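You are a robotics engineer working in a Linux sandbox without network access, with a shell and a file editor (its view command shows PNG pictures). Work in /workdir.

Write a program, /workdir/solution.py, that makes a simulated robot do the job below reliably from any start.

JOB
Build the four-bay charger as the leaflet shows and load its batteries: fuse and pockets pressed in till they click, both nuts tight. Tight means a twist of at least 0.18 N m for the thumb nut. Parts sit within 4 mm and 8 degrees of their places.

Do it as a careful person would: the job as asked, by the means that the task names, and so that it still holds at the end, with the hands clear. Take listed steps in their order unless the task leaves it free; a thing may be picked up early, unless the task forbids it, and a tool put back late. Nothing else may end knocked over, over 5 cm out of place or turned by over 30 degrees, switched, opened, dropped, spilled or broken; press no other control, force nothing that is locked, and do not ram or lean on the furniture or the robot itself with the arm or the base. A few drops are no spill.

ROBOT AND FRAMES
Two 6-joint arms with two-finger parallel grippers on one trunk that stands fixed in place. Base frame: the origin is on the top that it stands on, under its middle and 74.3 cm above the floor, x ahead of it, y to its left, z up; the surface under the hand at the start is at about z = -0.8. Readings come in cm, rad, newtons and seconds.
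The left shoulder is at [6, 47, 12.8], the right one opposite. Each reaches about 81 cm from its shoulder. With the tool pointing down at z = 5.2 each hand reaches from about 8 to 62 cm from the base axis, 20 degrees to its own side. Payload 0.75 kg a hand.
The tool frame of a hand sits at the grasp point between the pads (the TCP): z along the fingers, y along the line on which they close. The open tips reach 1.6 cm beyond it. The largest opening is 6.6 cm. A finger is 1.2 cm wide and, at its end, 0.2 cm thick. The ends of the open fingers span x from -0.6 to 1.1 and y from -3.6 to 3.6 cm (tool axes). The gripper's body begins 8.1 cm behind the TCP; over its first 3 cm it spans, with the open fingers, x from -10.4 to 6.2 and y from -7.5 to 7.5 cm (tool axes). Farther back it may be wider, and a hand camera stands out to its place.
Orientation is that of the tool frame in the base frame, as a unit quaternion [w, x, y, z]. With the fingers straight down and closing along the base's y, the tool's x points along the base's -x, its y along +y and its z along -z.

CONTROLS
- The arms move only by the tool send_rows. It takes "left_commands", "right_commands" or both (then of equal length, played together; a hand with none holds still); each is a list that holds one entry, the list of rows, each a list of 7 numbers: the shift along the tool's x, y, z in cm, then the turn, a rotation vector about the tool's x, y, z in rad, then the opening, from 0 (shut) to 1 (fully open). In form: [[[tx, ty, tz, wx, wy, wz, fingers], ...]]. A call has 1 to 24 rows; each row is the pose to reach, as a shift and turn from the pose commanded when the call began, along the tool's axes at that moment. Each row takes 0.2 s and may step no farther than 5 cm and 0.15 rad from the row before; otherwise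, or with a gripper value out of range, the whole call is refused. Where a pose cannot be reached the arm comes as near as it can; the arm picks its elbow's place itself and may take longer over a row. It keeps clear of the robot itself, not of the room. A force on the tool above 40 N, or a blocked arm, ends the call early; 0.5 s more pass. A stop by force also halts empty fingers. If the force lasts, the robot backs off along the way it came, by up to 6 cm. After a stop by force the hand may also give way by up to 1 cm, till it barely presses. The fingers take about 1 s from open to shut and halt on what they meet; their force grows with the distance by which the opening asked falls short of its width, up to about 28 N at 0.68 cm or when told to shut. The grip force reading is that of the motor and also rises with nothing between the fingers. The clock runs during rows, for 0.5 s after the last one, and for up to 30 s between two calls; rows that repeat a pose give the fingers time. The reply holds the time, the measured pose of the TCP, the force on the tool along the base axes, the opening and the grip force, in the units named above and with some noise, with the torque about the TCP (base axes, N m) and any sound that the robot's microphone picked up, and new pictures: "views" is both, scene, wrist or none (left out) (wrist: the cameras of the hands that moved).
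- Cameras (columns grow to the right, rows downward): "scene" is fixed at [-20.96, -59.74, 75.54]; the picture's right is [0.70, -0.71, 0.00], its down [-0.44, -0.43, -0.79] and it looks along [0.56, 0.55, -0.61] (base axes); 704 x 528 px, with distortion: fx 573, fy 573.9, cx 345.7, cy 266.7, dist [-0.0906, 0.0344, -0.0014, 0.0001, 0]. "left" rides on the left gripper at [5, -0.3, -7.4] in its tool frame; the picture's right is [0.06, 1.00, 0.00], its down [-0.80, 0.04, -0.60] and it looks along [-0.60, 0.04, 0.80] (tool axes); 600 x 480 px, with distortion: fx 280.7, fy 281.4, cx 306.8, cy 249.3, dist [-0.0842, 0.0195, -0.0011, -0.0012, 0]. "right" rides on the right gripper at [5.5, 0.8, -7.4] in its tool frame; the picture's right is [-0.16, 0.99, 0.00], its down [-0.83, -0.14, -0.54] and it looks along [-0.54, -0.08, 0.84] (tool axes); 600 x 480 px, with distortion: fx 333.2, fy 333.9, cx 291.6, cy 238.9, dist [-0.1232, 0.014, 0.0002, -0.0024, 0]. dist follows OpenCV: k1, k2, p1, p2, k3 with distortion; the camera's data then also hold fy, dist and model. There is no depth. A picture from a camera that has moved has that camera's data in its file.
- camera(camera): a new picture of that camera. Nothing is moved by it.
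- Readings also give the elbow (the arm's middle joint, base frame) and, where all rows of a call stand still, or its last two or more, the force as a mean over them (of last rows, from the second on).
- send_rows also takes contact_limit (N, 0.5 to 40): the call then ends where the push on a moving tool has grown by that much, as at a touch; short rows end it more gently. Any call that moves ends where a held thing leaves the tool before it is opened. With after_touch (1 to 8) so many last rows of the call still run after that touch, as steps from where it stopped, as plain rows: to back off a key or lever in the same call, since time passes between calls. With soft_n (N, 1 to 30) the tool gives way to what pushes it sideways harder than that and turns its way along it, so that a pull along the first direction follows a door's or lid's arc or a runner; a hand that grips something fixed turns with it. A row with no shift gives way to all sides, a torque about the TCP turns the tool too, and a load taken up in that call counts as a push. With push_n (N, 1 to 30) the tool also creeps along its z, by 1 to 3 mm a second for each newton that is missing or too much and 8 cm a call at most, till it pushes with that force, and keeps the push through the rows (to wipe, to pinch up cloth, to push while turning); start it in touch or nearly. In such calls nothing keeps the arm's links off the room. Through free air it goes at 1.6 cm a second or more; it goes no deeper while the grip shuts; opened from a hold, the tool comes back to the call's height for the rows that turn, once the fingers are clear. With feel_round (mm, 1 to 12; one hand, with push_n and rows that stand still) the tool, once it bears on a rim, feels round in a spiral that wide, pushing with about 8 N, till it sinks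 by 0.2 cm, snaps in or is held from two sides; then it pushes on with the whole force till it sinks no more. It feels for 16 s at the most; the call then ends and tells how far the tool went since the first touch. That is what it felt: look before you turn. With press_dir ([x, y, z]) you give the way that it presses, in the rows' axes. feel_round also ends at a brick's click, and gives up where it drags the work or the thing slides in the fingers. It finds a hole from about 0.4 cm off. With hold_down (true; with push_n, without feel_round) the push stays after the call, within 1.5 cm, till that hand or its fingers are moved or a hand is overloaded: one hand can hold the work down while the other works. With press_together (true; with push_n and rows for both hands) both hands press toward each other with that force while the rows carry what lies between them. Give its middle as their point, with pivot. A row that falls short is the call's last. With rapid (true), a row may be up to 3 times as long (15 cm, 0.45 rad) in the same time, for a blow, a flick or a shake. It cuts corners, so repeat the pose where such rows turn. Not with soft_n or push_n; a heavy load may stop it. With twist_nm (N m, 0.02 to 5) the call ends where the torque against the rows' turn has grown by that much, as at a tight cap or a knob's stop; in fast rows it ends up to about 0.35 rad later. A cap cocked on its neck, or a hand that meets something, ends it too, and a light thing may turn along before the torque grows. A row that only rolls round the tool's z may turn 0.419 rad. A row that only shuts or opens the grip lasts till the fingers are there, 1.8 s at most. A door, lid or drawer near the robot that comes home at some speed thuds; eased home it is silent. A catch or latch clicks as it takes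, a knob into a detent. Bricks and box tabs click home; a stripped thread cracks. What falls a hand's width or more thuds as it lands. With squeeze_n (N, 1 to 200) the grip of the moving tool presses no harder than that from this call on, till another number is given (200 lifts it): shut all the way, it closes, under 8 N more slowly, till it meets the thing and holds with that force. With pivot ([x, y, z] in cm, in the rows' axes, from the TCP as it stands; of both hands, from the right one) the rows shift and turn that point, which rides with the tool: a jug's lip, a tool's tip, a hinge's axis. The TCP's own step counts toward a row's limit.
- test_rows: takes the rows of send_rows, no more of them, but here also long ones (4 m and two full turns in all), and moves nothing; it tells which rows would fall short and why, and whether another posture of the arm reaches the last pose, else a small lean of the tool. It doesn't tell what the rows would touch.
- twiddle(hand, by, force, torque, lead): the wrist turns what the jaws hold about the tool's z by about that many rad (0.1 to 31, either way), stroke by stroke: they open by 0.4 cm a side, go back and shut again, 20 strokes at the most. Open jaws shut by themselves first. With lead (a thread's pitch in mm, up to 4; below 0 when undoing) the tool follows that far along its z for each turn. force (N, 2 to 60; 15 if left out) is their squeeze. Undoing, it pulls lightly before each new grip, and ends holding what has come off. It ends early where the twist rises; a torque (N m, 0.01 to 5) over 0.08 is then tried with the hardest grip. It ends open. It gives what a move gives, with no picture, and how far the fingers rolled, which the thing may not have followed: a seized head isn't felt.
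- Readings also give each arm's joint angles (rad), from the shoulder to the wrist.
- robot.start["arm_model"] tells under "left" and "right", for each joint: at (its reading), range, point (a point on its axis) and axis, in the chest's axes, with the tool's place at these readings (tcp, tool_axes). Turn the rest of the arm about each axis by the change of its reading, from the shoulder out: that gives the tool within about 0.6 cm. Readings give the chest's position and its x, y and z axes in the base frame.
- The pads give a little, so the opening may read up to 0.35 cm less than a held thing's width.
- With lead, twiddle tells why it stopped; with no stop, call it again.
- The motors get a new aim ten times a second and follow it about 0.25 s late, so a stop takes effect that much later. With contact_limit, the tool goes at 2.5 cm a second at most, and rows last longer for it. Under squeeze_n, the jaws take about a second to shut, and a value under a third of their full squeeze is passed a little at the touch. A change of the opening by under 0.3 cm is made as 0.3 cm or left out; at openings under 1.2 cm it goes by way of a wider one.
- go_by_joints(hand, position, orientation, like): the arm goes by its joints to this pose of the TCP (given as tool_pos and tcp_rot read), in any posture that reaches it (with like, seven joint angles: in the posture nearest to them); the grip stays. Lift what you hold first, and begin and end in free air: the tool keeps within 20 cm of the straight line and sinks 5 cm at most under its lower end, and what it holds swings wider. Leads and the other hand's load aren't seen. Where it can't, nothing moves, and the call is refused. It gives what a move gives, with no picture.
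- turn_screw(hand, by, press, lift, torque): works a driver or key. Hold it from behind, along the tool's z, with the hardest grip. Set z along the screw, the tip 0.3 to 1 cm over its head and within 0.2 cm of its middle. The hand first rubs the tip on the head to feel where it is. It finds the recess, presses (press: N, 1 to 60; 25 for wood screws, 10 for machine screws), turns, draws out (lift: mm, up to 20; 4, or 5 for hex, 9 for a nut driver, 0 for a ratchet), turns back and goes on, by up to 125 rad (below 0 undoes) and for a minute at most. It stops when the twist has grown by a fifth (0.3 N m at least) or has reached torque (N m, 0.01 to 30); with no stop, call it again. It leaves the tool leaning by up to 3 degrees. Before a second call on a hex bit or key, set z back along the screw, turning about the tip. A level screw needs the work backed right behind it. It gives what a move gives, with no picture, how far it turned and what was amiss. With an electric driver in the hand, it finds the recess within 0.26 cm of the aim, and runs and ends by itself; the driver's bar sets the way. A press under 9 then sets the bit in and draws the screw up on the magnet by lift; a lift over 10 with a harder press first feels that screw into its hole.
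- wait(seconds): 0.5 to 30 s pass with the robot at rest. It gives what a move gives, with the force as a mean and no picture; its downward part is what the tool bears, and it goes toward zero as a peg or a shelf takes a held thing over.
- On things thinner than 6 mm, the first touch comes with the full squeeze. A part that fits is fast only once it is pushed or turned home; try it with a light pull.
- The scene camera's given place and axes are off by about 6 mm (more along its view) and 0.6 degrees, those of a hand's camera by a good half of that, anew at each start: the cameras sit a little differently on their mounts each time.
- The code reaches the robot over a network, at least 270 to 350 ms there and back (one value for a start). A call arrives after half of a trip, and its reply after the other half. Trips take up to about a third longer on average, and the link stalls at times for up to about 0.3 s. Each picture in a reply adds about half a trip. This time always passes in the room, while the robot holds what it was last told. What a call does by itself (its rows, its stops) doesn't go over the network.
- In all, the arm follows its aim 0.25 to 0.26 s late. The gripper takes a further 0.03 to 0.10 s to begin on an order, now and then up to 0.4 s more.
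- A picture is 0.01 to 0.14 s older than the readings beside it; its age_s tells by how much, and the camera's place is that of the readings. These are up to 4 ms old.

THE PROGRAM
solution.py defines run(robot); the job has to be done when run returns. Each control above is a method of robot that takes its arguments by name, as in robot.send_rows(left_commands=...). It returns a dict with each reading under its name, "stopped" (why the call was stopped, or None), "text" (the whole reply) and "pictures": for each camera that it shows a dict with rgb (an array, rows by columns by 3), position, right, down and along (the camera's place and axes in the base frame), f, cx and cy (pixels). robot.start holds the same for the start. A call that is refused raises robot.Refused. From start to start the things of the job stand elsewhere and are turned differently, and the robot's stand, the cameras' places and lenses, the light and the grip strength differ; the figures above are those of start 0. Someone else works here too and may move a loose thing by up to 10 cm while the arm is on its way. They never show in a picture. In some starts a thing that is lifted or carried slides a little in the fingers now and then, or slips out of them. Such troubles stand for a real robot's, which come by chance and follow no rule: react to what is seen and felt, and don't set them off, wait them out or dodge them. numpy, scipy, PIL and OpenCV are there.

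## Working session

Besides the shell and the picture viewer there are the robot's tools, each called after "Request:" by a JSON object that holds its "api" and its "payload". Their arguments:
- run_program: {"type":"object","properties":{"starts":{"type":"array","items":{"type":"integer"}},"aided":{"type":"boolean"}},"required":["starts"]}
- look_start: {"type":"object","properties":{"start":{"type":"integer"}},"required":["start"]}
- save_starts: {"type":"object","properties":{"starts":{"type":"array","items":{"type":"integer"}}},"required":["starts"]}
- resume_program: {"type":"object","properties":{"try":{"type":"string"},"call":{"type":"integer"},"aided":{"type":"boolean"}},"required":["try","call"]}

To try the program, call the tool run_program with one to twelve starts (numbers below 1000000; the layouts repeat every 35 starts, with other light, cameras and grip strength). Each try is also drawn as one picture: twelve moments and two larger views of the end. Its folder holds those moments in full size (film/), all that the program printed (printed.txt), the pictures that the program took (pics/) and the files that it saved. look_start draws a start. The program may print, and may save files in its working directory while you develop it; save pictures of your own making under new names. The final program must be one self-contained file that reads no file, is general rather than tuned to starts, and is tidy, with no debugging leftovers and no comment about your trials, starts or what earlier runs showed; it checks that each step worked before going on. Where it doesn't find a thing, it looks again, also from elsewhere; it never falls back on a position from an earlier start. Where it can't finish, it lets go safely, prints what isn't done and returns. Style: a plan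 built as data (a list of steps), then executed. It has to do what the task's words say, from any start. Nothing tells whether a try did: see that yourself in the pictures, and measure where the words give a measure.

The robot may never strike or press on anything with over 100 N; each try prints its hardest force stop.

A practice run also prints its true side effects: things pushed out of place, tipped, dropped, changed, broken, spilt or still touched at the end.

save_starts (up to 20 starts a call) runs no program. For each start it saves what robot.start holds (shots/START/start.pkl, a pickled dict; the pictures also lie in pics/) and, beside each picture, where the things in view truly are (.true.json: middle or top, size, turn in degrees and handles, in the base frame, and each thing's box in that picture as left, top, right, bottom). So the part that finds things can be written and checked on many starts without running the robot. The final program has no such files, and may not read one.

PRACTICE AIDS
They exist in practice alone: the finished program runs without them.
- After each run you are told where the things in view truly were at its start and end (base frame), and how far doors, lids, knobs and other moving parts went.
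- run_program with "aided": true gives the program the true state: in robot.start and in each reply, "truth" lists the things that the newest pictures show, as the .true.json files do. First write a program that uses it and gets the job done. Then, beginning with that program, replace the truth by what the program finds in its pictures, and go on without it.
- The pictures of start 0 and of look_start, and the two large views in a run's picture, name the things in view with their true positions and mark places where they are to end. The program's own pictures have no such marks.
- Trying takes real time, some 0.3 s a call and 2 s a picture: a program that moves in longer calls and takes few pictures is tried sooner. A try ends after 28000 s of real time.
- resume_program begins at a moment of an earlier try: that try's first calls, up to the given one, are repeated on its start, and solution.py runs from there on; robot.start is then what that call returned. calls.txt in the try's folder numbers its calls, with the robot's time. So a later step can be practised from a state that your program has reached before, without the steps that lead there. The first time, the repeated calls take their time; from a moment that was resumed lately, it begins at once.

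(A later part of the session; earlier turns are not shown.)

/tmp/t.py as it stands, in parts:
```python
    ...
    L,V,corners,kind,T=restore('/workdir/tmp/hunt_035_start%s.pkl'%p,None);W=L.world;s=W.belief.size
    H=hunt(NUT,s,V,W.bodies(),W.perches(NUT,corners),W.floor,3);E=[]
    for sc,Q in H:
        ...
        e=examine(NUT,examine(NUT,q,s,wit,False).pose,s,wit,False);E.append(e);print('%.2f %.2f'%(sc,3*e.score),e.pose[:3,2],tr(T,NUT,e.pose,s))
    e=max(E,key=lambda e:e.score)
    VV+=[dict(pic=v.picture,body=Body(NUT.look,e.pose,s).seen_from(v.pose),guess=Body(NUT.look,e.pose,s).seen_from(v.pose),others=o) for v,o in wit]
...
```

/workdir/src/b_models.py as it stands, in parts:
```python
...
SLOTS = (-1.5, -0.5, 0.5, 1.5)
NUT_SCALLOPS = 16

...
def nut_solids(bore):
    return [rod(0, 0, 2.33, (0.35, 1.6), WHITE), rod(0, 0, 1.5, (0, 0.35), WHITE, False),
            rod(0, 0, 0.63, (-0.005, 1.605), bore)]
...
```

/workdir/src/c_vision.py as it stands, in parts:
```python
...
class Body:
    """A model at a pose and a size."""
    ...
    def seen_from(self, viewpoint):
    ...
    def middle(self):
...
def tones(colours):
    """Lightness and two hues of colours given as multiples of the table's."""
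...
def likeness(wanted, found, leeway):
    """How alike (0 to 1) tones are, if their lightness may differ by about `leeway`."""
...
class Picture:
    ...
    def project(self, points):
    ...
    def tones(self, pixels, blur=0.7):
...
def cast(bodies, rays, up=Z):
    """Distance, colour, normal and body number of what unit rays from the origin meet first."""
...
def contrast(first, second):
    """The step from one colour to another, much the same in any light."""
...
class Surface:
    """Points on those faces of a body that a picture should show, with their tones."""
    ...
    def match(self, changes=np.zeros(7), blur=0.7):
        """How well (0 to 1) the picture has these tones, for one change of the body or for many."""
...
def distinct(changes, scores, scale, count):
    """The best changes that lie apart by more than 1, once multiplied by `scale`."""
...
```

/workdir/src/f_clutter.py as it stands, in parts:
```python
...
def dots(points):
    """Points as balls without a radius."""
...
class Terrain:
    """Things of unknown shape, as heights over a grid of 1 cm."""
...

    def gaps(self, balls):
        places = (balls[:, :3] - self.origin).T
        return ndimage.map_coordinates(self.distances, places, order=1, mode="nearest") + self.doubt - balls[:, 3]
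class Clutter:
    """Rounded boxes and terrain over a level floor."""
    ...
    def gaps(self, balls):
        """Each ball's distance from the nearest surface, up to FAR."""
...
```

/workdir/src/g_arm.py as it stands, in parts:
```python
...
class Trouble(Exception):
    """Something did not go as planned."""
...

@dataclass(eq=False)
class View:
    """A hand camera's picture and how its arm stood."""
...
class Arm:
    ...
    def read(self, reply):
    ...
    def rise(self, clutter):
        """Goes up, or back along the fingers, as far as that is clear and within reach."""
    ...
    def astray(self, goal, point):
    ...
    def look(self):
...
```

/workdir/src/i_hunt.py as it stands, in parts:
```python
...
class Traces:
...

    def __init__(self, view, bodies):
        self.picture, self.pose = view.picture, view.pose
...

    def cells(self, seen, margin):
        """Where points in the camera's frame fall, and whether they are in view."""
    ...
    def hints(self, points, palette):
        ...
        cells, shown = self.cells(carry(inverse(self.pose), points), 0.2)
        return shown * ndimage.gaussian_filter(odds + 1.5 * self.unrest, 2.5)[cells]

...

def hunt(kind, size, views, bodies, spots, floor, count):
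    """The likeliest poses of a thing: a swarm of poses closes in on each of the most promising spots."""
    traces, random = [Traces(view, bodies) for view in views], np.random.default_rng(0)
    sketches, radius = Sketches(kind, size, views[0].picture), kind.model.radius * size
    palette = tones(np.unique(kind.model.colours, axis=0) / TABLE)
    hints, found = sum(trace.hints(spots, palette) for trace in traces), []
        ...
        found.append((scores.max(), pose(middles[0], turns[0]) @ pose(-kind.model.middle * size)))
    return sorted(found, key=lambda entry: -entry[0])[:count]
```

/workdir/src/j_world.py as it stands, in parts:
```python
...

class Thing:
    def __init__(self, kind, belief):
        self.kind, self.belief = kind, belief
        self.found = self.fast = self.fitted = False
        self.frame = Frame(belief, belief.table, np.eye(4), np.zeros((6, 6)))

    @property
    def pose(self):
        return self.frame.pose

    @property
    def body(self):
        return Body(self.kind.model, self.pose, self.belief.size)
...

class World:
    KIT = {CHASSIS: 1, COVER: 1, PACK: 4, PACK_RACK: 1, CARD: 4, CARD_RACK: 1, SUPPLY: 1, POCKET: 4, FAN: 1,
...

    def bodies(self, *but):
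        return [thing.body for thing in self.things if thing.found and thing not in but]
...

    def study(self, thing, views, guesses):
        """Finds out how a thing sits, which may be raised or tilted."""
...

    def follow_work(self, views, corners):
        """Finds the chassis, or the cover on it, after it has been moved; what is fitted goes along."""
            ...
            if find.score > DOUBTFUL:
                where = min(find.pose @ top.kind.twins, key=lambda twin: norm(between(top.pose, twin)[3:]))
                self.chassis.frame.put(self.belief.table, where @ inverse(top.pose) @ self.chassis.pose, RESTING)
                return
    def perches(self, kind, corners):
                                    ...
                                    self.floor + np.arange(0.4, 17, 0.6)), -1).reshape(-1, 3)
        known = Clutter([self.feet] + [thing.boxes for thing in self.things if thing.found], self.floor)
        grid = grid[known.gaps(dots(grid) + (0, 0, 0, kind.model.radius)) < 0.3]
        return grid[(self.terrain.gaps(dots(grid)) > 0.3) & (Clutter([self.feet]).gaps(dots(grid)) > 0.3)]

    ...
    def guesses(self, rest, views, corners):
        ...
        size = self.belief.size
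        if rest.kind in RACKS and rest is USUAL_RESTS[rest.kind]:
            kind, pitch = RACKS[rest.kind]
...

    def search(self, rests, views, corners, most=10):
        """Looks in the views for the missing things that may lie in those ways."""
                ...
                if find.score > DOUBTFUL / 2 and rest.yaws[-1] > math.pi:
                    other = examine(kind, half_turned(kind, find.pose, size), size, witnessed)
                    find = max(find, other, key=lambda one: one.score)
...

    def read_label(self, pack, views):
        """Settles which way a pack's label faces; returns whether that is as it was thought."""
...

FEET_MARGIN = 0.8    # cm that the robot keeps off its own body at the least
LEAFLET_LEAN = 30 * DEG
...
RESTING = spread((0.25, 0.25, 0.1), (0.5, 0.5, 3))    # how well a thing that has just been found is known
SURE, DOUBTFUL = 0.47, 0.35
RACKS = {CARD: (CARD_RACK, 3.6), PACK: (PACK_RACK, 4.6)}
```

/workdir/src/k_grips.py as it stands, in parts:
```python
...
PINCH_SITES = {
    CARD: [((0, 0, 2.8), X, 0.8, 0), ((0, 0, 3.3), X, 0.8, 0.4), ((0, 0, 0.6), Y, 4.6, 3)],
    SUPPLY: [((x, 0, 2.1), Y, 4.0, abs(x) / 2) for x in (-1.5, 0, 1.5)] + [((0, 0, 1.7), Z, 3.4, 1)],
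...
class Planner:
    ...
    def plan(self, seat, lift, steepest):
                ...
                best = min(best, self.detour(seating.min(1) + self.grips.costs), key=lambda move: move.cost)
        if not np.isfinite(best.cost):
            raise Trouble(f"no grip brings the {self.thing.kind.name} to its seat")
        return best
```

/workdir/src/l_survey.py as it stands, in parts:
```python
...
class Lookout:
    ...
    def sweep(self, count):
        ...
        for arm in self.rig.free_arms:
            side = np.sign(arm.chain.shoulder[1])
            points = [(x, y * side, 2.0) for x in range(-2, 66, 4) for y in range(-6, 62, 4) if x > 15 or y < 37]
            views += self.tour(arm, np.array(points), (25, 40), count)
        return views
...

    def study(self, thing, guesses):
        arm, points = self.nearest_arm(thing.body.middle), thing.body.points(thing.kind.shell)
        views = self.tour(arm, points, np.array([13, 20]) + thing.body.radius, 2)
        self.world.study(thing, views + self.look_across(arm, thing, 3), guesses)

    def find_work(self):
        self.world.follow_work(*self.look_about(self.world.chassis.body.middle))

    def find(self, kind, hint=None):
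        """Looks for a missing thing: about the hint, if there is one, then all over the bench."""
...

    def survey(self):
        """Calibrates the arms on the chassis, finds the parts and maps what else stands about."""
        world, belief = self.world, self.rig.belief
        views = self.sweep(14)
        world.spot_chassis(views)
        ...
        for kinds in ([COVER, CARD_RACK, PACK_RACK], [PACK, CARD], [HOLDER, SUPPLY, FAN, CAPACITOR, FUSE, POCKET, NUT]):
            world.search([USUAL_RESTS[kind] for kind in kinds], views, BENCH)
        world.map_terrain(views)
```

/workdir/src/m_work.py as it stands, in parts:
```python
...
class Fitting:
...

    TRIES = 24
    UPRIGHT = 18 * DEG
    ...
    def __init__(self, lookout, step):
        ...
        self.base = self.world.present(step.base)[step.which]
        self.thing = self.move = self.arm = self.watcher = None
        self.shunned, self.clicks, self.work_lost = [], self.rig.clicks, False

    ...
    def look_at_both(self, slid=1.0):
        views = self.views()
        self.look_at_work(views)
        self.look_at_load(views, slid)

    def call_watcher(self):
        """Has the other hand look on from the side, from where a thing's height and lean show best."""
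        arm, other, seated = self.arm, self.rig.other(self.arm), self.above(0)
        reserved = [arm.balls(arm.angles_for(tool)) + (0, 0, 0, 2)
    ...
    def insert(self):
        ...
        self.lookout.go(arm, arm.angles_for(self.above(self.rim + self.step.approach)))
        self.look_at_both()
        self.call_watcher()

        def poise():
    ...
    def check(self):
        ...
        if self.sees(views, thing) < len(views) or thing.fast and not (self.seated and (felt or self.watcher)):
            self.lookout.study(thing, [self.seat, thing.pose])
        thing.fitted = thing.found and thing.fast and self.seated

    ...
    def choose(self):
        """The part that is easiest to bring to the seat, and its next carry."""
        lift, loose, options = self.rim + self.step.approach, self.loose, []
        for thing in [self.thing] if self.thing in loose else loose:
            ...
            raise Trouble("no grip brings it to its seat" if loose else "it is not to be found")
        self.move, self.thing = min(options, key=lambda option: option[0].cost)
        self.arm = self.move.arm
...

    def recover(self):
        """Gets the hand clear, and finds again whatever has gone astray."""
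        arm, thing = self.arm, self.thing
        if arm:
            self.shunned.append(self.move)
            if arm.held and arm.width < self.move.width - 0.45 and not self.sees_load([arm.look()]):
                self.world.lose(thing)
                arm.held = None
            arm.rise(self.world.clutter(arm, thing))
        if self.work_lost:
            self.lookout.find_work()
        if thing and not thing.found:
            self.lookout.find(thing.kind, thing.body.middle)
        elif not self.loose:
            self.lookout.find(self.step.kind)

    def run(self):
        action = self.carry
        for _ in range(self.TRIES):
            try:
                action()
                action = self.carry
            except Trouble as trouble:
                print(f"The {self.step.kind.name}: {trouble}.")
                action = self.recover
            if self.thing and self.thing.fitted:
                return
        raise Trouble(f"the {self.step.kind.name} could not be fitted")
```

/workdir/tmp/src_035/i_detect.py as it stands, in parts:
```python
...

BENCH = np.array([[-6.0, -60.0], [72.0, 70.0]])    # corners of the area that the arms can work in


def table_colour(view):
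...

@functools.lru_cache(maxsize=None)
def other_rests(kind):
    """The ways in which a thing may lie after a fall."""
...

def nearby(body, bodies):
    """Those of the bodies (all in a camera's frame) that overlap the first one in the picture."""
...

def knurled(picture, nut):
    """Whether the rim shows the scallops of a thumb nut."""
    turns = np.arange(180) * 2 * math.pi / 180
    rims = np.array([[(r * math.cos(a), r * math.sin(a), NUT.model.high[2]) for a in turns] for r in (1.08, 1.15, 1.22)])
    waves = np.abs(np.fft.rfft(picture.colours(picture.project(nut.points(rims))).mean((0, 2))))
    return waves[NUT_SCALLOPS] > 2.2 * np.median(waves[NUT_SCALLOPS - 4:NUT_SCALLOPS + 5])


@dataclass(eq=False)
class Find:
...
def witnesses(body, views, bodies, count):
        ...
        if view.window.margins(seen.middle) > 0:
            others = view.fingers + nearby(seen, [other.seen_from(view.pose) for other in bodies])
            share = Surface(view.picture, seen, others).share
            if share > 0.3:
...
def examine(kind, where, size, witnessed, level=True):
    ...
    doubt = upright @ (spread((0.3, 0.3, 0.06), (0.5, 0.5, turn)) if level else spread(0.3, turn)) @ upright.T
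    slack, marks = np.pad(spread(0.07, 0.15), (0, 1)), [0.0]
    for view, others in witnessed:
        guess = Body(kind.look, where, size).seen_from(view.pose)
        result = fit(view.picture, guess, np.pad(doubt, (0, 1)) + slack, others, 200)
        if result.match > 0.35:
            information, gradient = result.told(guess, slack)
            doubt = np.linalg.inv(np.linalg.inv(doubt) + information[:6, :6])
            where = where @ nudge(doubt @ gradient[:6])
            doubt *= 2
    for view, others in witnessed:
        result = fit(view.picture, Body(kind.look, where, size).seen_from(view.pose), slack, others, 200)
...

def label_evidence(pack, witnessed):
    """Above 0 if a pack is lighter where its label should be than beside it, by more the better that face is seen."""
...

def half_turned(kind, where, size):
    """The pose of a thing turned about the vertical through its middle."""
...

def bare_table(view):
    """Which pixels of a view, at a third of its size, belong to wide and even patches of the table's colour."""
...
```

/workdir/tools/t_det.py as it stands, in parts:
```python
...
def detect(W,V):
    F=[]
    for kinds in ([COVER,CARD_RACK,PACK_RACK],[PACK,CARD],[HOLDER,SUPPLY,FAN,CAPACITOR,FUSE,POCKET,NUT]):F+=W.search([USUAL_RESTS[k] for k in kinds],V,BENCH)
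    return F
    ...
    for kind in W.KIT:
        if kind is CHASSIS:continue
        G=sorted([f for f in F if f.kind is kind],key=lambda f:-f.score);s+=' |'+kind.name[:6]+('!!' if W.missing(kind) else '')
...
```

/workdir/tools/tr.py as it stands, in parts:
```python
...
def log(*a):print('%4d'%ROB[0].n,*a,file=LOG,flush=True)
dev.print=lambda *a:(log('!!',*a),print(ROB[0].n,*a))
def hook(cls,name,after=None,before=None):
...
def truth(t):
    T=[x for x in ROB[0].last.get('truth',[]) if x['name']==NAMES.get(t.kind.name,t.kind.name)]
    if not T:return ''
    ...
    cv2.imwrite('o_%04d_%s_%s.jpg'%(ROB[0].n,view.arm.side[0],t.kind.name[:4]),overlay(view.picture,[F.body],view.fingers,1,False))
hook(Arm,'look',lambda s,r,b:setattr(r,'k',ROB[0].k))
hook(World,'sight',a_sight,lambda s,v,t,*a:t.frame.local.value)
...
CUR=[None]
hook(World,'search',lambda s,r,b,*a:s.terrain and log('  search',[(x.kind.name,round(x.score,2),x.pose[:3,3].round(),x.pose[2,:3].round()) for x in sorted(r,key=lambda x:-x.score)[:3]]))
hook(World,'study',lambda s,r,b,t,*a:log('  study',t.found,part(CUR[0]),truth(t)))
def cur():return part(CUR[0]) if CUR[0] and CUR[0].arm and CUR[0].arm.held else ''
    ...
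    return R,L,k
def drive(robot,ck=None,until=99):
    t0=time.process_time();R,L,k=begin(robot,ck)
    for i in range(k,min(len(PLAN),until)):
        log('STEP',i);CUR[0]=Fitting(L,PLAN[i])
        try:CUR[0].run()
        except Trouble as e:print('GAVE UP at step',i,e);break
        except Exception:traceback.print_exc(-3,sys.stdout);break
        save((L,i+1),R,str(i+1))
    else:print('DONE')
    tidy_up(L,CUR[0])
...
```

View /workdir/tmp/a.png

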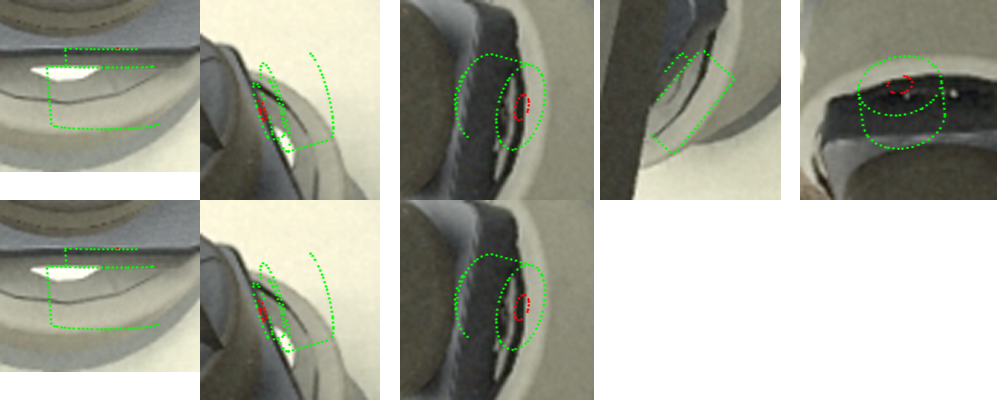

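```bash
cd /workdir/tools && cat > /tmp/e.py <<'F'
from ed import sub
s=open('/workdir/src/i_hunt.py').read()
a=s.index('    def __init__(self, view, bodies):');b=s.index('    def cells(')
s=s[:a]+'''    def __init__(self, view, bodies, shapeless):
        picture = self.picture = view.picture
        self.pose, pixels = view.pose, np.stack(np.meshgrid(*(np.arange(1.0, side, 3) for side in picture.extent)), -1)
        rays, shape = picture.rays(pixels).reshape(-1, 3), pixels.shape[:2]
        far, colours, _, _ = cast(view.fingers + [body.seen_from(self.pose) for body in bodies], rays, picture.up)
        passed = carry(self.pose, rays * np.minimum(np.arange(8, 70, 2)[:, None], far)[..., None])
        vague = ((shapeless.gaps(dots(passed)) < 1) & (passed[..., 2] > -1)).any(0).reshape(shape)
        self.far, self.tones = ndimage.minimum_filter(far.reshape(shape), 2), picture.tones(pixels, 1.0)
        self.explained = np.maximum(likeness(tones(colours / TABLE).reshape(*shape, 3), self.tones, 0.3), 0.8 * vague)
        across, down = (contrast(picture.colours(pixels - way), picture.colours(pixels + way)) for way in 2 * np.eye(2))
        edges = ((across + 1j * down) ** 2).sum(2) / (norm(across) ** 2 + norm(down) ** 2 + 0.1 ** 2)
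        edges[vague | (ndimage.morphological_gradient(colours[:, 1].reshape(shape), 3) > 15)] *= 0.3
        self.unrest = np.abs(edges)
        self.edges = {blur: (1 + blur) * ndimage.gaussian_filter(edges, blur) for blur in (0.5, 1.0, 2.0)}

'''+s[b:]
s=s.replace('shown * ndimage.gaussian_filter(odds + 1.5 * self.unrest, 2.5)[cells]','shown * np.tanh(2 * ndimage.gaussian_filter(odds + 1.5 * self.unrest, 2.5))[cells]')
s=s.replace('def hunt(kind, size, views, bodies, spots, floor, count):','def hunt(kind, size, traces, spots, floor, count):')
s=s.replace('''    traces, random = [Traces(view, bodies) for view in views], np.random.default_rng(0)
    sketches, radius = Sketches(kind, size, views[0].picture), kind.model.radius * size
''','''    sketches, radius, random = Sketches(kind, size, traces[0].picture), kind.model.radius * size, np.random.default_rng(0)
''')
open('/workdir/src/i_hunt.py','w').write(s)
sub('j_','''        known = Clutter([self.feet] + [thing.boxes for thing in self.things if thing.found], self.floor)
''','''        known = Clutter([thing.boxes for thing in self.things if thing.found], self.floor)
''')
sub('j_','''        return grid[(self.terrain.gaps(dots(grid)) > 0.3) & (Clutter([self.feet]).gaps(dots(grid)) > 0.3)]''','''        return grid[self.shapeless.gaps(dots(grid)) > 0.3]''')
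sub('j_','''    def bodies(self, *but):''','''    @property
    def shapeless(self):
        """What stands about and has no model."""
        return Clutter([self.feet], terrain=self.terrain)

    def bodies(self, *but):''')
F
python - < /tmp/e.py; sed -i 's/V,W.bodies(),W.perches/[Traces(v,W.bodies(),W.shapeless) for v in V],W.perches/' /tmp/t.py t_hunt.py; sed -i 's/^    e=max(E,key=lambda e:e.score)/&;wit=witnesses(Body(NUT.model,e.pose,s),V,W.bodies(),7)/' /tmp/t.py;  OMP_NUM_THREADS=1 python - < /tmp/t.py
```

```text
0.23 0.33 [-0.04 -0.99 -0.1 ] T[ 0  4 -1] t90
0.23 0.45 [0.12 0.99 0.01] T[-3  0 -4] t90
0.04 0.00 [-0.04  0.94  0.33] 
0.04 0.00 [ 0.04 -0.94 -0.33] 
0.04 0.00 [ 0.93  0.31 -0.22] 
0.04 0.00 [-0.93 -0.31  0.22] 
0.31 0.56 [ 0.07 -0.98  0.16] T[ 2  2 -3] t90
0.31 0.58 [-0.06  1.    0.02] T[ 2  1 -1] t90
0.30 0.54 [ 0.07 -0.98  0.18] T[ 3  2 -3] t90
0.30 0.60 [-0.07  1.    0.02] T[ 2  1 -1] t90
0.27 0.59 [-0.07  1.    0.02] T[2 1 0] t90
0.27 0.54 [ 0.06 -0.98  0.17] T[ 2  2 -3] t90
d=2.321(21), h=0.259(10), t=1.542(13), b=1.479(26), o=0.686(25)
[0.46, 0.53, 0.58, 0.28, 0.47, 0.37, 0.59, 0.75, 0.59, 0.75, 0.63, 0.72, 0.44]
```

View /workdir/tmp/a.png

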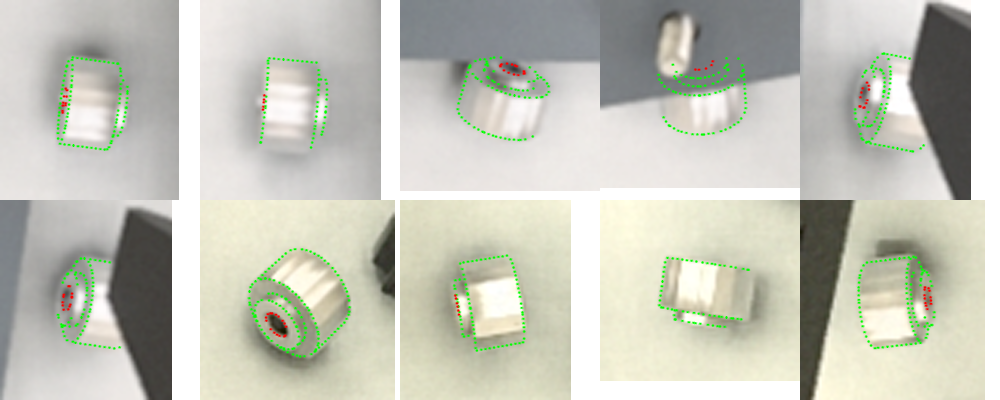

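```bash
cd /workdir/tools && cat > /tmp/e.py <<'F'
from ed import sub
def cut(f,a,b,new):
    import glob
    f=glob.glob('/workdir/src/'+f+'*.py')[0];s=open(f).read();i=s.index(a);j=s.index(b,i) if b else len(s);open(f,'w').write(s[:i]+new+s[j:])
sub('b_','''rod(0, 0, 2.33, (0.35, 1.6), WHITE), rod(0, 0, 1.5, (0, 0.35), WHITE, False),''','''rod(0, 0, 2.33, NUT_RIMS, WHITE), rod(0, 0, 1.48, (0, NUT_RIMS[0]), WHITE),''')
sub('b_','NUT_SCALLOPS = 16','NUT_SCALLOPS, NUT_RIMS = 16, (0.31, 1.6)')
cut('i_detect','@functools.lru_cache(maxsize=None)\ndef other_rests','def nearby','')
cut('i_detect','def knurled','@dataclass(eq=False)\nclass Find','''def knurled(picture, nut):
    """Whether the nearer rim shows the scallops of a thumb nut."""
    turns, height = np.arange(180) * 2 * math.pi / 180, NUT_RIMS[int(nut.middle @ nut.pose[:3, 2] < 0)]
    rims = np.array([[(r * math.cos(a), r * math.sin(a), height) for a in turns] for r in (1.08, 1.15, 1.22)])
    waves = np.abs(np.fft.rfft(picture.colours(picture.project(nut.points(rims))).mean((0, 2))))
    return waves[NUT_SCALLOPS] > 2.2 * np.median(waves[NUT_SCALLOPS - 4:NUT_SCALLOPS + 5])


''')
cut('i_detect','''    for view, others in witnessed:
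        result = fit(view.picture, Body(kind.look''','def label_evidence','''    for view, others in witnessed:
        result = fit(view.picture, Body(kind.look, where, size).seen_from(view.pose), slack, others, 200)
        marks.append(result.match * math.sqrt(Surface(view.picture, result.body, others).match()))
        smooth += kind is NUT and abs(where[2, 2]) > 0.7 and not knurled(view.picture, result.body)
    score = float(np.mean(sorted(marks)[-max(len(marks) // 2, 2):]))
    return Find(kind, where, score / 3 if 2 * smooth > len(witnessed) else score)


''')
sub('i_detect','''    slack, marks = np.pad(spread(0.07, 0.15), (0, 1)), [0.0]''','''    slack, marks, smooth = np.pad(spread(0.07, 0.15), (0, 1)), [0.0], 0''')
cut('i_detect','def half_turned','def bare_table','''def swung(body, turn):
    """The pose of a body turned about its middle by a rotation vector."""
    return pose(body.middle) @ turned(turn) @ pose(-body.middle) @ body.pose


''')
sub('j_','half_turned(kind, find.pose, size)','swung(Body(kind.model, find.pose, size), math.pi * Z)')
sub('i_hunt','''    return sorted(found, key=lambda entry: -entry[0])[:count]
''','''    return [where for _, where in sorted(found, key=lambda entry: -entry[0])[:count]]


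def levelled(kind, body, floor):
    """The nearest pose in which a thing lies flat; on the floor, if it is near it."""
    ups = np.array([(turned(turn) @ twin)[2, :3] for turn in FACES_DOWN for twin in kind.twins]) @ body.pose[:3, :3].T
    up = ups[ups[:, 2].argmax()]
    where = swung(body, unit(np.cross(up, Z)) * angle(up, Z))
    gap = carry(where, kind.model.corners * body.size)[:, 2].min() - floor
    return shifted(where, -gap * Z * (gap < 0.6))


def scrutinise(kind, where, size, witnessed, floor):
    """The best fit of a thing near a pose, either way round; lying flat is taken as the likelier."""
    first = examine(kind, where, size, witnessed, False)
    body, finds = Body(kind.model, first.pose, size), [first]
    for axis in (0 * X, X, Y, Z)[:2 if len(kind.twins) > 1 else 4] if first.score > DOUBTFUL / 3 else ():
        free = examine(kind, swung(body, math.pi * body.pose[:3, :3] @ axis), size, witnessed, False)
        flat = examine(kind, levelled(kind, Body(kind.model, free.pose, size), floor), size, witnessed)
        finds += [free, Find(kind, flat.pose, 1.1 * flat.score)]
    return max(finds, key=lambda find: find.score)
''')
cut('j_','    def study(','    def follow_work','''    def fallen(self, thing, views, spots):
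        """Where a thing that may lie in any way could be, with its middle near one of the spots."""
        kind, size, bodies = thing.kind, self.belief.size, self.bodies(thing)
        traces = [Traces(view, bodies + view.other_fingers, self.shapeless) for view in views]
        return [scrutinise(kind, where, size, witnesses(Body(kind.model, where, size), views, bodies, 6), self.floor)
                for where in hunt(kind, size, traces, spots, self.floor, 4)]

    def study(self, thing, views, guesses):
        """Finds out how a thing sits, which may be raised or tilted."""
        witnessed = witnesses(thing.body, views, self.bodies(thing), 5)
        finds = [examine(thing.kind, where, self.belief.size, witnessed[::order], level)
                 for where in guesses for order, level in ((1, True), (1, False), (-1, False))]
        if views and all(find.score < SURE for find in finds):
            finds += self.fallen(thing, views, thing.body.points(thing.kind.shell))
        best = max(finds, key=lambda find: find.score)
        if best.score > DOUBTFUL:
            thing.frame.put(thing.frame.parent, nearest_twin(thing, best.pose), spread(0.1, 1.5))
        return best.score > DOUBTFUL

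''')
sub('j_','''                where = min(find.pose @ top.kind.twins, key=lambda twin: norm(between(top.pose, twin)[3:]))
                self.chassis.frame.put(self.belief.table, where @ inverse(top.pose) @ self.chassis.pose, RESTING)''','''                moved = nearest_twin(top, find.pose) @ inverse(top.pose)
                self.chassis.frame.put(self.belief.table, moved @ self.chassis.pose, RESTING)''')
sub('j_','''class World:''','''def nearest_twin(thing, where):
    """Of the poses that look like the given one, the one that is least turned from the thing's."""
    return min(where @ thing.kind.twins, key=lambda twin: norm(between(thing.pose, twin)[3:]))


class World:''')
cut('j_','    def search(','    def read_label','''    def usual_finds(self, kind, views, corners):
        """Where the missing things of a kind could be, if they lie in their usual way."""
        size, rest, wanted, finds = self.belief.size, USUAL_RESTS[kind], len(self.missing(kind)), []
        for where in self.guesses(rest, views, corners):
            sure = [Body(kind.model, find.pose, size) for find in finds if find.score > SURE]
            if len(sure) >= wanted or len(finds) >= wanted + 10:
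                break
            body = Body(kind.model, where, size)
            if self.taken(kind, where) or any(norm(body.middle - other.middle) < 1.5 for other in sure):
                continue
            witnessed = witnesses(body, views, self.bodies(), 5)
            find = examine(kind, where, size, witnessed)
            if find.score > DOUBTFUL / 2 and rest.yaws[-1] > math.pi:
                other = examine(kind, swung(Body(kind.model, find.pose, size), math.pi * Z), size, witnessed)
                find = max(find, other, key=lambda one: one.score)
            finds.append(find)
        return finds

    def accept(self, finds, views, least=DOUBTFUL):
        """Takes the best of the finds for the missing things."""
        packs = set(self.present(PACK))
        for find in sorted(finds, key=lambda one: -one.score):
            if find.score > least and not self.taken(find.kind, find.pose):
                for thing in self.missing(find.kind)[:1]:
                    thing.frame.put(self.belief.table, find.pose, RESTING)
                    thing.found = True
                    self.terrain = self.terrain and self.terrain.without(thing.boxes)
        for pack in set(self.present(PACK)) - packs:
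            self.read_label(pack, views)

''')
sub('j_','''        if rest.kind in RACKS and rest is USUAL_RESTS[rest.kind]:''','''        if rest.kind in RACKS:''')
s=open('/workdir/src/j_world.py').read()
s=s.replace('SURE, DOUBTFUL = 0.47, 0.35\n','');i=s.index('FEET_MARGIN = 0.8');c=s[i:].strip('\n');s=s[:i].rstrip('\n')+'\n'
s=s.replace('class Thing:',c+'\n\n\nclass Thing:');open('/workdir/src/j_world.py','w').write(s)
sub('i_detect','''can work in
''','''can work in
SURE, DOUBTFUL = 0.47, 0.35                        # scores above which a find is beyond doubt, and worth a try
''')
sub('i_detect','''for other in bodies])
            share''','''for other in bodies + view.other_fingers])
            share''')
sub('f_','''    def gaps(self, balls):
        places''','''    def without(self, boxes):
        """The terrain less what a thing that is now known takes up."""
        ground = np.concatenate([self.CELLS, np.full_like(self.CELLS, (self.origin[2], 0))], -1)
        return Terrain(self.heights * (Clutter([boxes]).gaps(ground) > 1.8), self.origin[2] - 0.5)

    def gaps(self, balls):
        places''')
cut('l_','    def study(','    def find_work','''    def study(self, thing, guesses):
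        """Looks at a thing from several sides; returns whether it is found near one of the guesses."""
        arm, points, views = self.nearest_arm(thing.body.middle), thing.body.points(thing.kind.shell), []
        if len(self.rig.free_arms) == 2:
            views = self.tour(arm, points, np.array([13, 20]) + thing.body.radius, 2)
        return self.world.study(thing, views + self.look_across(arm, thing, 5 - len(views)), guesses)

''')
cut('l_','    def find(self','    def survey','''    def find(self, kind, hint, least):
        """Looks for a missing thing: about the hint, then all over the bench, then about the likeliest spots."""
        world, missing, spots = self.world, self.world.missing(kind), [None] if hint is None else [hint, None]
        while spots and not any(thing.found for thing in missing):
            spot = spots.pop(0)
            views, corners = (self.sweep(12), BENCH) if spot is None else self.look_about(spot)
            finds = world.usual_finds(kind, views, corners)
            finds += world.fallen(missing[0], views, world.perches(kind, corners))
            world.accept(finds, views, least)
            if spot is None:
                places = np.array([find.pose[:3, 3] for find in finds])
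                spots += list(distinct(places, np.array([find.score for find in finds]), np.eye(3) / 10, 2))

''')
sub('l_','''            world.search([USUAL_RESTS[kind] for kind in kinds], views, BENCH)''','''            world.accept([find for kind in kinds for find in world.usual_finds(kind, views, BENCH)], views)''')
# fitting
sub('m_','''            self.lookout.study(thing, [self.seat, thing.pose])
''','''            if not self.lookout.study(thing, [self.seat, thing.pose]):
                self.world.lose(thing)
''')
sub('m_','''        self.look_at_both()
        self.call_watcher()
''','''        views = self.views()
        self.look_at_work(views)
        seen = self.sees_load(views)
        self.call_watcher()
        if not (seen or self.watcher):
            raise Trouble("it is not to be seen in the fingers")
''')
cut('m_','''        lift, loose, options =''','''        self.move, self.thing = min(''','''        lift, options = self.rim + self.step.approach, []
        loose = sorted(self.loose, key=lambda thing: thing is not self.thing)
        urgent = [thing for thing in loose if self.arm and thing is self.arm.held
                  or norm(thing.body.middle - self.seat[:3, 3]) < thing.body.radius + 3]
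        for thing in urgent[:1] or loose:
            move = Planner(self.world, thing, self.shunned).plan(self.seat, lift, self.steepest)
            options += [(move, thing)] * math.isfinite(move.cost)
            if thing is self.thing and move.cost < Planner.HOPELESS:
                break
        if not options:
            self.doubted = loose[0] if loose and self.setbacks % 3 == 2 else None
            raise Trouble("no grip brings it to its seat" if loose else "it is not to be found")
''')
sub('k_','''        if not np.isfinite(best.cost):
            raise Trouble(f"no grip brings the {self.thing.kind.name} to its seat")
''','')
sub('m_','''self.arm = self.watcher = None
        self.shunned, self.clicks, self.work_lost = [], self.rig.clicks, False''','''self.arm = self.watcher = self.doubted = None
        self.shunned, self.clicks, self.work_lost, self.setbacks = [], self.rig.clicks, False, 0''')
sub('m_','TRIES = 24','TRIES = 30')
cut('m_','    def recover(','','''    def recover(self):
        """Gets the hand clear, and finds again whatever has gone astray."""
        arm, thing = self.arm, self.doubted or self.thing
        if arm:
            if arm.held and arm.width < 0.08:
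                self.world.lose(arm.held)
                arm.held = None
            arm.rise(self.world.clutter(arm, thing))
        if arm and arm.held:
            if not (self.sees_load([arm.look()]) or self.lookout.study(thing, [thing.pose])):
                print(f"The {thing.kind.name} is felt in the fingers, but not seen.")
        elif self.doubted:
            self.world.lose(thing)
        self.doubted = None
        if self.work_lost:
            self.lookout.find_work()
        if thing and not thing.found or not self.loose:
            least = max(SURE - 0.03 * self.setbacks, DOUBTFUL - 0.03)
            self.lookout.find(self.step.kind, thing and thing.body.middle, least)

    def run(self):
        """Carries and recovers in turn; each setback makes it trust the map of unknown things a little less."""
        action = self.carry
        for _ in range(self.TRIES):
            self.world.terrain.doubt = min(0.15 * self.setbacks, 1.0)
            try:
                action()
                action = self.carry
            except (Trouble, ValueError) as trouble:
                print(f"The {self.step.kind.name}: {trouble}.")
                self.shunned += [self.move] * bool(self.move)
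                action, self.setbacks = self.recover, self.setbacks + 1
            if self.thing and self.thing.fitted:
                return
        raise Trouble(f"the {self.step.kind.name} could not be fitted")
''')
cut('k_','    CARD: [(','}\n','''    CARD: [((0, 0, 2.8), X, 0.8, 0), ((0, 0, 3.3), X, 0.8, 0.4), ((0, 0, 0.6), X, 0.7, 2)]
    + [((x, 0, 0.6), Y, 4.6, 3) for x in (-0.25, 0, 0.25)] + [((0, y, 2.4), X, 0.16, 2) for y in (-1.8, 1.8)],
    SUPPLY: [((x, 0, 2.1), Y, 4.0, abs(x) / 2) for x in (-2.8, -1.5, 0, 1.5, 2.8)]
    + [((x, 0, 1.7), Z, 3.4, 1) for x in (-2.5, 0, 2.5)],
    FAN: [((0, 0, 2.8), Y, 4.0, 0), ((0, 0, 3.1), X, 1.2, 0.5), ((0, 0, 2.0), X, 1.2, 2)]
    + [((x, 0, 2.0), axis, 4.0, 1.5) for x in (-0.2, 0.2) for axis in (Y, Z)],
    CAPACITOR: [((0, 0, z), rot(Z * k * math.pi / 6) @ X, 2.0, 5 - 2 * z) for k in range(6) for z in (2.5, 1.7)],
    FUSE: [((0, y, 2.4), X, 0.84, abs(y)) for y in (-0.6, 0, 0.6)]
    + [((x, y, 1.69), Z, 3.38, 0) for x in (-0.3, 0.3) for y in (-0.5, 0.5)]
    + [((x, 0, 2.4), Y, 2.9, 0) for x in (-0.3, 0.3)],
    COVER: [((0, 0, 6.2), Y, 1.23, 0)],
    NUT: [((0, 0, 0.8), rot(Z * k * math.pi / 6) @ X, 2.33, 0) for k in range(6)],
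    POCKET: [((x, 0, 2.2), Y, 2.27, abs(x) / 2) for x in (-2.4, -1.6, -0.8, 0, 0.8, 1.6, 2.4)]
    + [((x, 0, 1.715), Z, 3.43, abs(x) / 8) for x in (-2.0, -1.0, 0, 1.0, 2.0)],
    PACK: [((0, 0, 5.7), Y, 1.46, 0)] + [((0, 0, z), X, 5.9, 4) for z in (2.5, 3.7, 5.0)]
    + [((x, 0, z), Y, 1.46, 3) for x in (-1.6, 1.6) for z in (1.5, 3.7, 5.7)],
''')
sub('tools/tr.py',"hook(World,'search',lambda s,r,b,*a:s.terrain and log('  search',[(x.kind.name,round(x.score,2),x.pose[:3,3].round(),x.pose[2,:3].round()) for x in sorted(r,key=lambda x:-x.score)[:3]]))",
"""class _T:pass
def ft(x,s):t=_T();t.kind=x.kind;t.body=Body(x.kind.model,x.pose,s);return '%.2f %s %s %s'%(x.score,t.body.middle.round(),x.pose[2,:3].round(1),truth(t))
hook(World,'accept',lambda s,r,b,F,*a:s.terrain and log('  search',' | '.join(ft(x,s.belief.size) for x in sorted(F,key=lambda x:-x.score)[:2])))
def b_fallen(s,t,V,spots):save((s,t,V,spots.astype(np.float32),TR[-100:]),ROB[0],'hunt')
hook(World,'fallen',None,b_fallen)""")
sub('tools/tr.py',"log('  study',t.found,","log('  study',r,")
sub('tools/tr.py',"    T=[x for x in ROB[0].last.get('truth',[]) if","    T=[x for x in ROB[0].last.get('truth',[])+(TR[:-60:-1] if isinstance(t,_T) else []) if")
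sub('tools/tr.py',"hook(Arm,'look',lambda s,r,b:setattr(r,'k',ROB[0].k))","TR=[];hook(Arm,'look',lambda s,r,b:(setattr(r,'k',ROB[0].k),TR.extend(ROB[0].last.get('truth',[]))))")
sub('tools/t_det.py',"F+=W.search([USUAL_RESTS[k] for k in kinds],V,BENCH)","G=[f for k in kinds for f in W.usual_finds(k,V,BENCH)];W.accept(G,V);F+=G")
sub('tools/t_det.py',"if kind is CHASSIS:","if kind in(CHASSIS,STUD):")
F
python - < /tmp/e.py; cat t_cal.py | head -30; (OMP_NUM_THREADS=1 python t_det.py 0 2 4 6 8 10 > /tmp/o1 2>&1 & OMP_NUM_THREADS=1 python t_det.py 1 3 5 7 9 11 > /tmp/o2 2>&1; wait); cat /tmp/o1 /tmp/o2 | sed -E 's/\|cover.*\|card /|card /; s/\|card r.*\|pocket/|pocket/'
```

```text
from sv import *
def calibrated(n,fresh=False):
    rig,V,T=survey(n);W=World(rig);B=rig.belief;f=f'/workdir/tmp/B{n}.pkl'
    if os.path.exists(f) and not fresh:
        vals,C=pickle.load(open(f,'rb'));k=B.unknowns[len(vals)-1].index.stop;B.covariance[:k,:k]=C[:k,:k]
        for u,v in zip(B.unknowns,vals):u.value=v
        W.chassis.found=True;return W,V,T
    t0=time.time();W.spot_chassis(V[:14]+V[19:33]);t1=time.time();C0=B.covariance.copy()
    U=W.calibrate(V);n1=len(U);B.covariance=C0*.3;U=W.calibrate(V)
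    c=[t for t in T if t['name']=='charger chassis'][0]
    print(n,'%.0f+%.0fs'%(t1-t0,time.time()-t1),n1,[sum(v.arm is a for v in U) for a in rig.arms],'size %.3f %.3f'%(B.size,sum(c['size'][:2])/36),W.chassis.pose[:3,3]-[*c['centre'][:2],c['foot_top_z'][0]],*[np.r_[a.joints.offset.value/DEG,between(a.mount,a.camera.local.value)[:3]].round(1) for a in rig.arms])
    pickle.dump(([u.value for u in B.unknowns[:11]],B.covariance),open(f,'wb'));return W,V,T
if __name__=='__main__':
    for n in map(int,sys.argv[1:]):calibrated(n,True)
0 27s  |pocket 64 63 60 53 [27] |fan 58 |capaci 69 [25] |fuse 75 |nut!! 73 [23] |fuse h 73
2 22s  |pocket 72 71 69 64 |fan 74 |capaci 72 [24] |fuse 71 |nut 65 63 |fuse h 76 [31]
4 22s  |pocket 63 61 60 55 [28] |fan 73 |capaci 72 [31] |fuse 72 |nut 74 59 |fuse h 74
6 31s  |pocket!! 73 68 [29] |fan 75 |capaci 63 [20] |fuse 68 |nut 71 64 [21] |fuse h 68 [34]
8 23s  |pocket 70 67 64 61 |fan 61 |capaci 71 |fuse 70 |nut 73 66 |fuse h 71
10 25s  |pocket 60 59 59 54 [29] |fan 57 |capaci 64 [17] |fuse 70 |nut 81 76 |fuse h 66
1 20s  |pocket 69 67 62 60 |fan 69 [12] |capaci 75 |fuse 67 |nut 82 80 [23] |fuse h 71
3 22s  |pocket 73 72 68 67 |fan 75 [43] |capaci 69 |fuse 68 |nut 72 68 [23] |fuse h 74
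5 22s  |pocket 68 64 63 63 |fan 71 |capaci 70 [23] |fuse 70 |nut 82 74 |fuse h 76 [28]
7 22s  |pocket 70 66 65 63 |fan 64 |capaci 72 [24] |fuse 76 |nut 80 79 [20] |fuse h 73
9 24s  |pocket 68 63 62 62 [23] |fan 64 |capaci 67 [27] |fuse 66 |nut!! 56 [16] |fuse h 74
11 22s  |pocket 77 76 74 67 |fan 78 |capaci 70 [23] |fuse 76 |nut 77 68 |fuse h 76
```

```bash
cd /workdir/tools && cat > /tmp/t.py <<'F'
from t_det import *
from t_hunt import grid,show
W,V,T=calibrated(0);F=detect(W,V);s=W.belief.size
print({tuple(t['centre']) for t in T if t['name']=='thumb nut'})
for f in F:
    if f.kind is NUT and f.score>.15:
        b=Body(NUT.model,f.pose,s);wit=witnesses(b,V,W.bodies(*W.present(NUT)),8);print(round(f.score,2),f.pose[:3,3],[(int(norm(b.seen_from(v.pose).middle)),int(knurled(v.picture,fit(v.picture,b.seen_from(v.pose),np.pad(spread(.07,.15),(0,1)),o,200).body))) for v,o in wit])
W,V,T=calibrated(6);F=detect(W,V);s=W.belief.size
print([(round(f.score,2),f.pose[:2,3].round()) for f in F if f.kind is POCKET])
P,im=top_view(V,BENCH,W.floor+1.5,.15);cv2.imwrite('/workdir/tmp/a.png',np.clip(im[...,0]*130+200,0,255).T[::-1,::-1]);print(P[0,0],P[-1,-1])
F
OMP_NUM_THREADS=1 python - < /tmp/t.py
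```

```text
{(55.0, -7.4, 0.0), (62.5, -6.7, 0.0)}
0.21 [ 49.59 -45.71  -0.87] [(40, 0), (42, 0), (42, 0), (46, 0), (49, 0), (52, 0), (58, 1), (70, 0)]
0.73 [55.16 -7.23 -1.14] [(34, 1), (37, 1), (43, 1), (44, 1), (44, 1), (45, 1), (47, 0), (48, 1)]
0.23 [62.61 -6.55 -0.95] [(37, 1), (42, 0), (46, 0), (47, 1), (50, 0), (51, 1), (52, 1), (54, 0)]
[(0.73, array([23., 54.])), (0.69, array([11.,  6.])), (0.29, array([33., 65.])), (0.08, array([ 70., -36.])), (0.21, array([64., 29.])), (0.1, array([29., 41.])), (0.27, array([60., 13.])), (0.16, array([ 31., -54.])), (0.21, array([59., 14.])), (0.07, array([40., -2.])), (0.11, array([61., 26.])), (0.09, array([ 21., -50.])), (0.14, array([ 27., -48.])), (0.13, array([ 25., -57.]))]
[ -6.   -60.     0.58] [71.85 69.9   0.58][ WARN:0@59.497] global loadsave.cpp:1063 imwrite_ Unsupported depth image for selected encoder is fallbacked to CV_8U.
```

View /workdir/tmp/a.png

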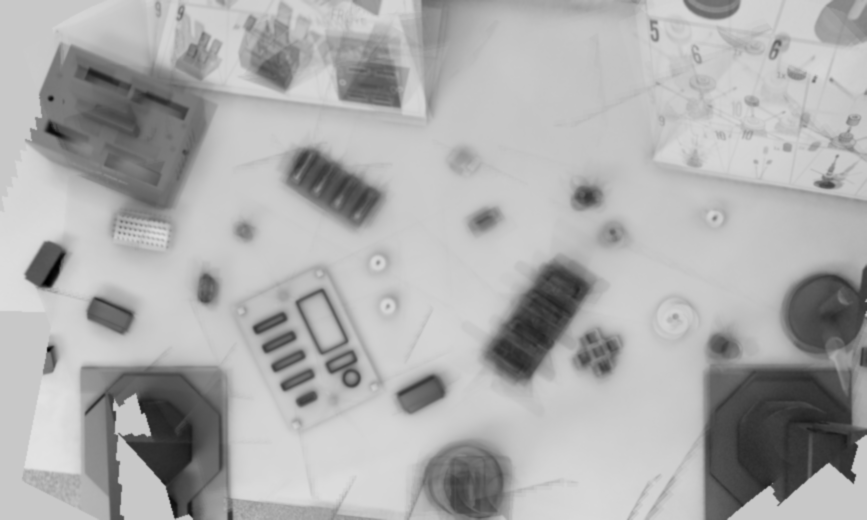

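```bash
cd /workdir/tools && cat > /tmp/e.py <<'F'
from ed import sub
sub('l_','''            side = np.sign(arm.chain.shoulder[1])
            points = [(x, y * side, 2.0) for x in range(-2, 66, 4) for y in range(-6, 62, 4) if x > 15 or y < 37]
''','''            ys = range(-6, 70, 4) if arm.side == "left" else range(-54, 8, 4)
            points = [(x, y, 2.0) for x in range(0, 68, 4) for y in ys if x > 15 or not 37 < abs(y) < 58]
''')
sub('l_','self.sweep(14)','self.sweep(15)')
sub('i_detect','[72.0, 70.0]','[72.0, 74.0]')
sub('tools/tr.py','''def drive(robot,ck=None,until=99):
    t0=time.process_time();R,L,k=begin(robot,ck)
''','''DROP=[0];RNG=np.random.default_rng();_play=Arm.play
def play2(s,aims,**k):
    if DROP[0] and s.held and sys._getframe(1).f_code.co_name=='travel' and RNG.random()<.75:
        DROP[0]=0;_play(s,aims[:RNG.integers(1,len(aims))]);log('DROP',s.held.kind.name,s.held.body.middle.round());s.set_opening(min(s.width+.6,6.6));s.set_opening(0)
    return _play(s,aims,**k)
Arm.play=play2
def drive(robot,ck=None,until=99,drops=0):
    t0=time.process_time();R,L,k=begin(robot,ck)
''')
sub('tools/tr.py','''        log('STEP',i);''','''        DROP[0]=RNG.random()<drops*(1 if 4<=i<=10 else .5) and i!=8
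        log('STEP',i);''')
sub('tools/tr.py','''        except Trouble as e:print('GAVE UP at step',i,e);break
''','''        except Trouble as e:
            print('GAVE UP at step',i,e)
            if i==8 or any(a.held for a in L.rig.arms):break
''')
sub('tools/tr.py','''dev.print=lambda *a:(log('!!',*a),print(ROB[0].n,*a))''','''SAID=['']
def say(*a):
    log('!!',*a)
    if isinstance(sys.exc_info()[1],ValueError):traceback.print_exc(-3,LOG)
    if a!=SAID[0]:print(ROB[0].n,*a)
    SAID[0]=a
dev.print=say;Fitting.TRIES=12''')
F
python - < /tmp/e.py; cat > /tmp/t.py <<'F'
from t_hunt import *
for p in sorted(glob.glob('/workdir/tmp/hunt_*.pkl')):
    L,V,corners,kind,T=restore(p,None);W=L.world;s=W.belief.size;t0=time.time();t=W.missing(kind)[0]
    W.terrain=Terrain((W.terrain.distances==0).sum(2),W.floor)
    F=W.usual_finds(kind,V,corners)+W.fallen(t,V,W.perches(kind,corners));W.accept(F,V,.44)
    print(p[13:],'%.0fs'%(time.time()-t0),[round(x.score,2) for x in F],t.found,t.pose[:3,2],tr(T,kind,t.pose,s))
    Arm.may_reach=lambda *a:True
    seat=W.cover.pose@pose(np.array((4.1,4.7,5.6) if kind is PACK else (8.8,0,5.3))*s);t0=time.time();m=Planner(W,t).plan(seat,5,STEEPEST if kind is PACK else 4*DEG)
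    print('   plan %.0fs'%(time.time()-t0),m.cost,m.final,m.width,angle((t.pose@m.grip)[:3,2],-Z)/DEG,m.target[2,:3])
F
OMP_NUM_THREADS=1 python - < /tmp/t.py
```

```text
hunt_035_start1_1027.pkl 27s [0.23, 0.13, 0.07, 0.22, 0.07, 0.16, 0.2, 0.08, 0.07, 0.12, 0.13, 0.69, 0.69, 0.69, 0.69] True [-1.    0.07 -0.01] T[-8 -2 -1] t90
   plan 5s 15.65313338717515 False 6.194272154125511 23.013635672512653 [0. 0. 1.]
hunt_035_start2_501.pkl 15s [0.06, 0.01, 0.03, 0.09, 0.0, 0.0, 0.01, 0.01, 0.0, 0.01, 0.01, 0.5, 0.46, 0.17, 0.2] True [ 0.09  1.   -0.01] T[-3  0 -4] t90
   plan 0s inf True 2.201890689772525 90.40805336822385 [-0. -0.  1.]
hunt_035_start3_541.pkl 14s [0.1, 0.07, 0.08, 0.01, 0.02, 0.01, 0.04, 0.02, 0.02, 0.01, 0.01, 0.67, 0.68, 0.68, 0.66] True [-0.07  1.    0.01] T[ 2  1 -1] t90
   plan 0s inf True 2.5071965872244606 89.5156430276232 [0.   0.01 1.  ]
```

```bash
cd /workdir/tools && cat > /tmp/t.py <<'F'
from t_hunt import *
for p in sorted(glob.glob('/workdir/tmp/hunt_*.pkl'))[1:]:
    L,V,corners,kind,T=restore(p,None);W=L.world;s=W.belief.size;t0=time.time();t=W.missing(kind)[0]
    W.terrain=Terrain((W.terrain.distances==0).sum(2),W.floor)
    F=W.fallen(t,V,W.perches(kind,corners));W.accept(F,V,.44)
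    Arm.may_reach=lambda *a:True
    seat=W.chassis.pose@pose(np.array((8.8,0,6.2))*s);P=Planner(W,t);print(np.isfinite(P.taking).sum(1),np.isfinite(P.costs(seat@np.array(NUT.twins),5,steepest=4*DEG)).sum((1,2)),W.cover.pose[:3,2],t.pose[:3,3],W.floor)
    why(W,t);m=P.plan(seat,5,4*DEG);print(m.cost,m.final,m.target[2,:3])
F
OMP_NUM_THREADS=1 python - < /tmp/t.py
```

```text
[0 0] [ 0 44] [ 0. -0.  1.] [31.06 10.56  0.62] -0.48788337158218065
nut [31.06 10.56  0.62] taking [0 0] [inf inf]
   left room 0.49 terrain 3.90(58) boxes 0.19(21) floor 0.00
   left room 0.43 terrain 3.47(54) boxes -0.96(50) floor -0.07
   left room 0.54 terrain 4.46(58) boxes 1.04(21) floor -0.08
   left room 0.35 terrain 3.20(54) boxes -1.57(50) floor -0.15
   left room 0.59 terrain 5.02(64) boxes 1.90(21) floor -0.16
   left room 0.26 terrain 3.14(54) boxes -1.94(50) floor -0.22
   right room -0.00 terrain 3.14(54) boxes -1.94(50) floor -0.22
inf True [-0. -0.  1.]
[0 0] [ 0 44] [-0.01  0.    1.  ] [13.32  1.53  0.8 ] -0.613767521107419
nut [13.32  1.53  0.8 ] taking [0 0] [inf inf]
   left room 0.66 terrain 6.26(2) boxes -2.65(54) floor 0.25
   right room 0.15 terrain 6.26(2) boxes -2.65(54) floor 0.25
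   left room 0.37 terrain 6.57(33) boxes -2.69(58) floor 0.23
   right room 0.48 terrain 6.57(33) boxes -2.69(58) floor 0.23
   left room 0.58 terrain 6.29(2) boxes -2.52(54) floor 0.23
   right room 0.22 terrain 6.29(2) boxes -2.52(54) floor 0.23
   left room 0.48 terrain 6.40(36) boxes -2.13(58) floor 0.22
   right room 0.37 terrain 6.40(36) boxes -2.13(58) floor 0.22
   left room 0.48 terrain 6.33(2) boxes -2.30(54) floor 0.22
   right room 0.32 terrain 6.33(2) boxes -2.30(54) floor 0.22
   left room 0.43 terrain 6.14(39) boxes -0.89(58) floor 0.21
   right room 0.25 terrain 6.14(39) boxes -0.89(58) floor 0.21
inf True [0.   0.01 1.  ]
```

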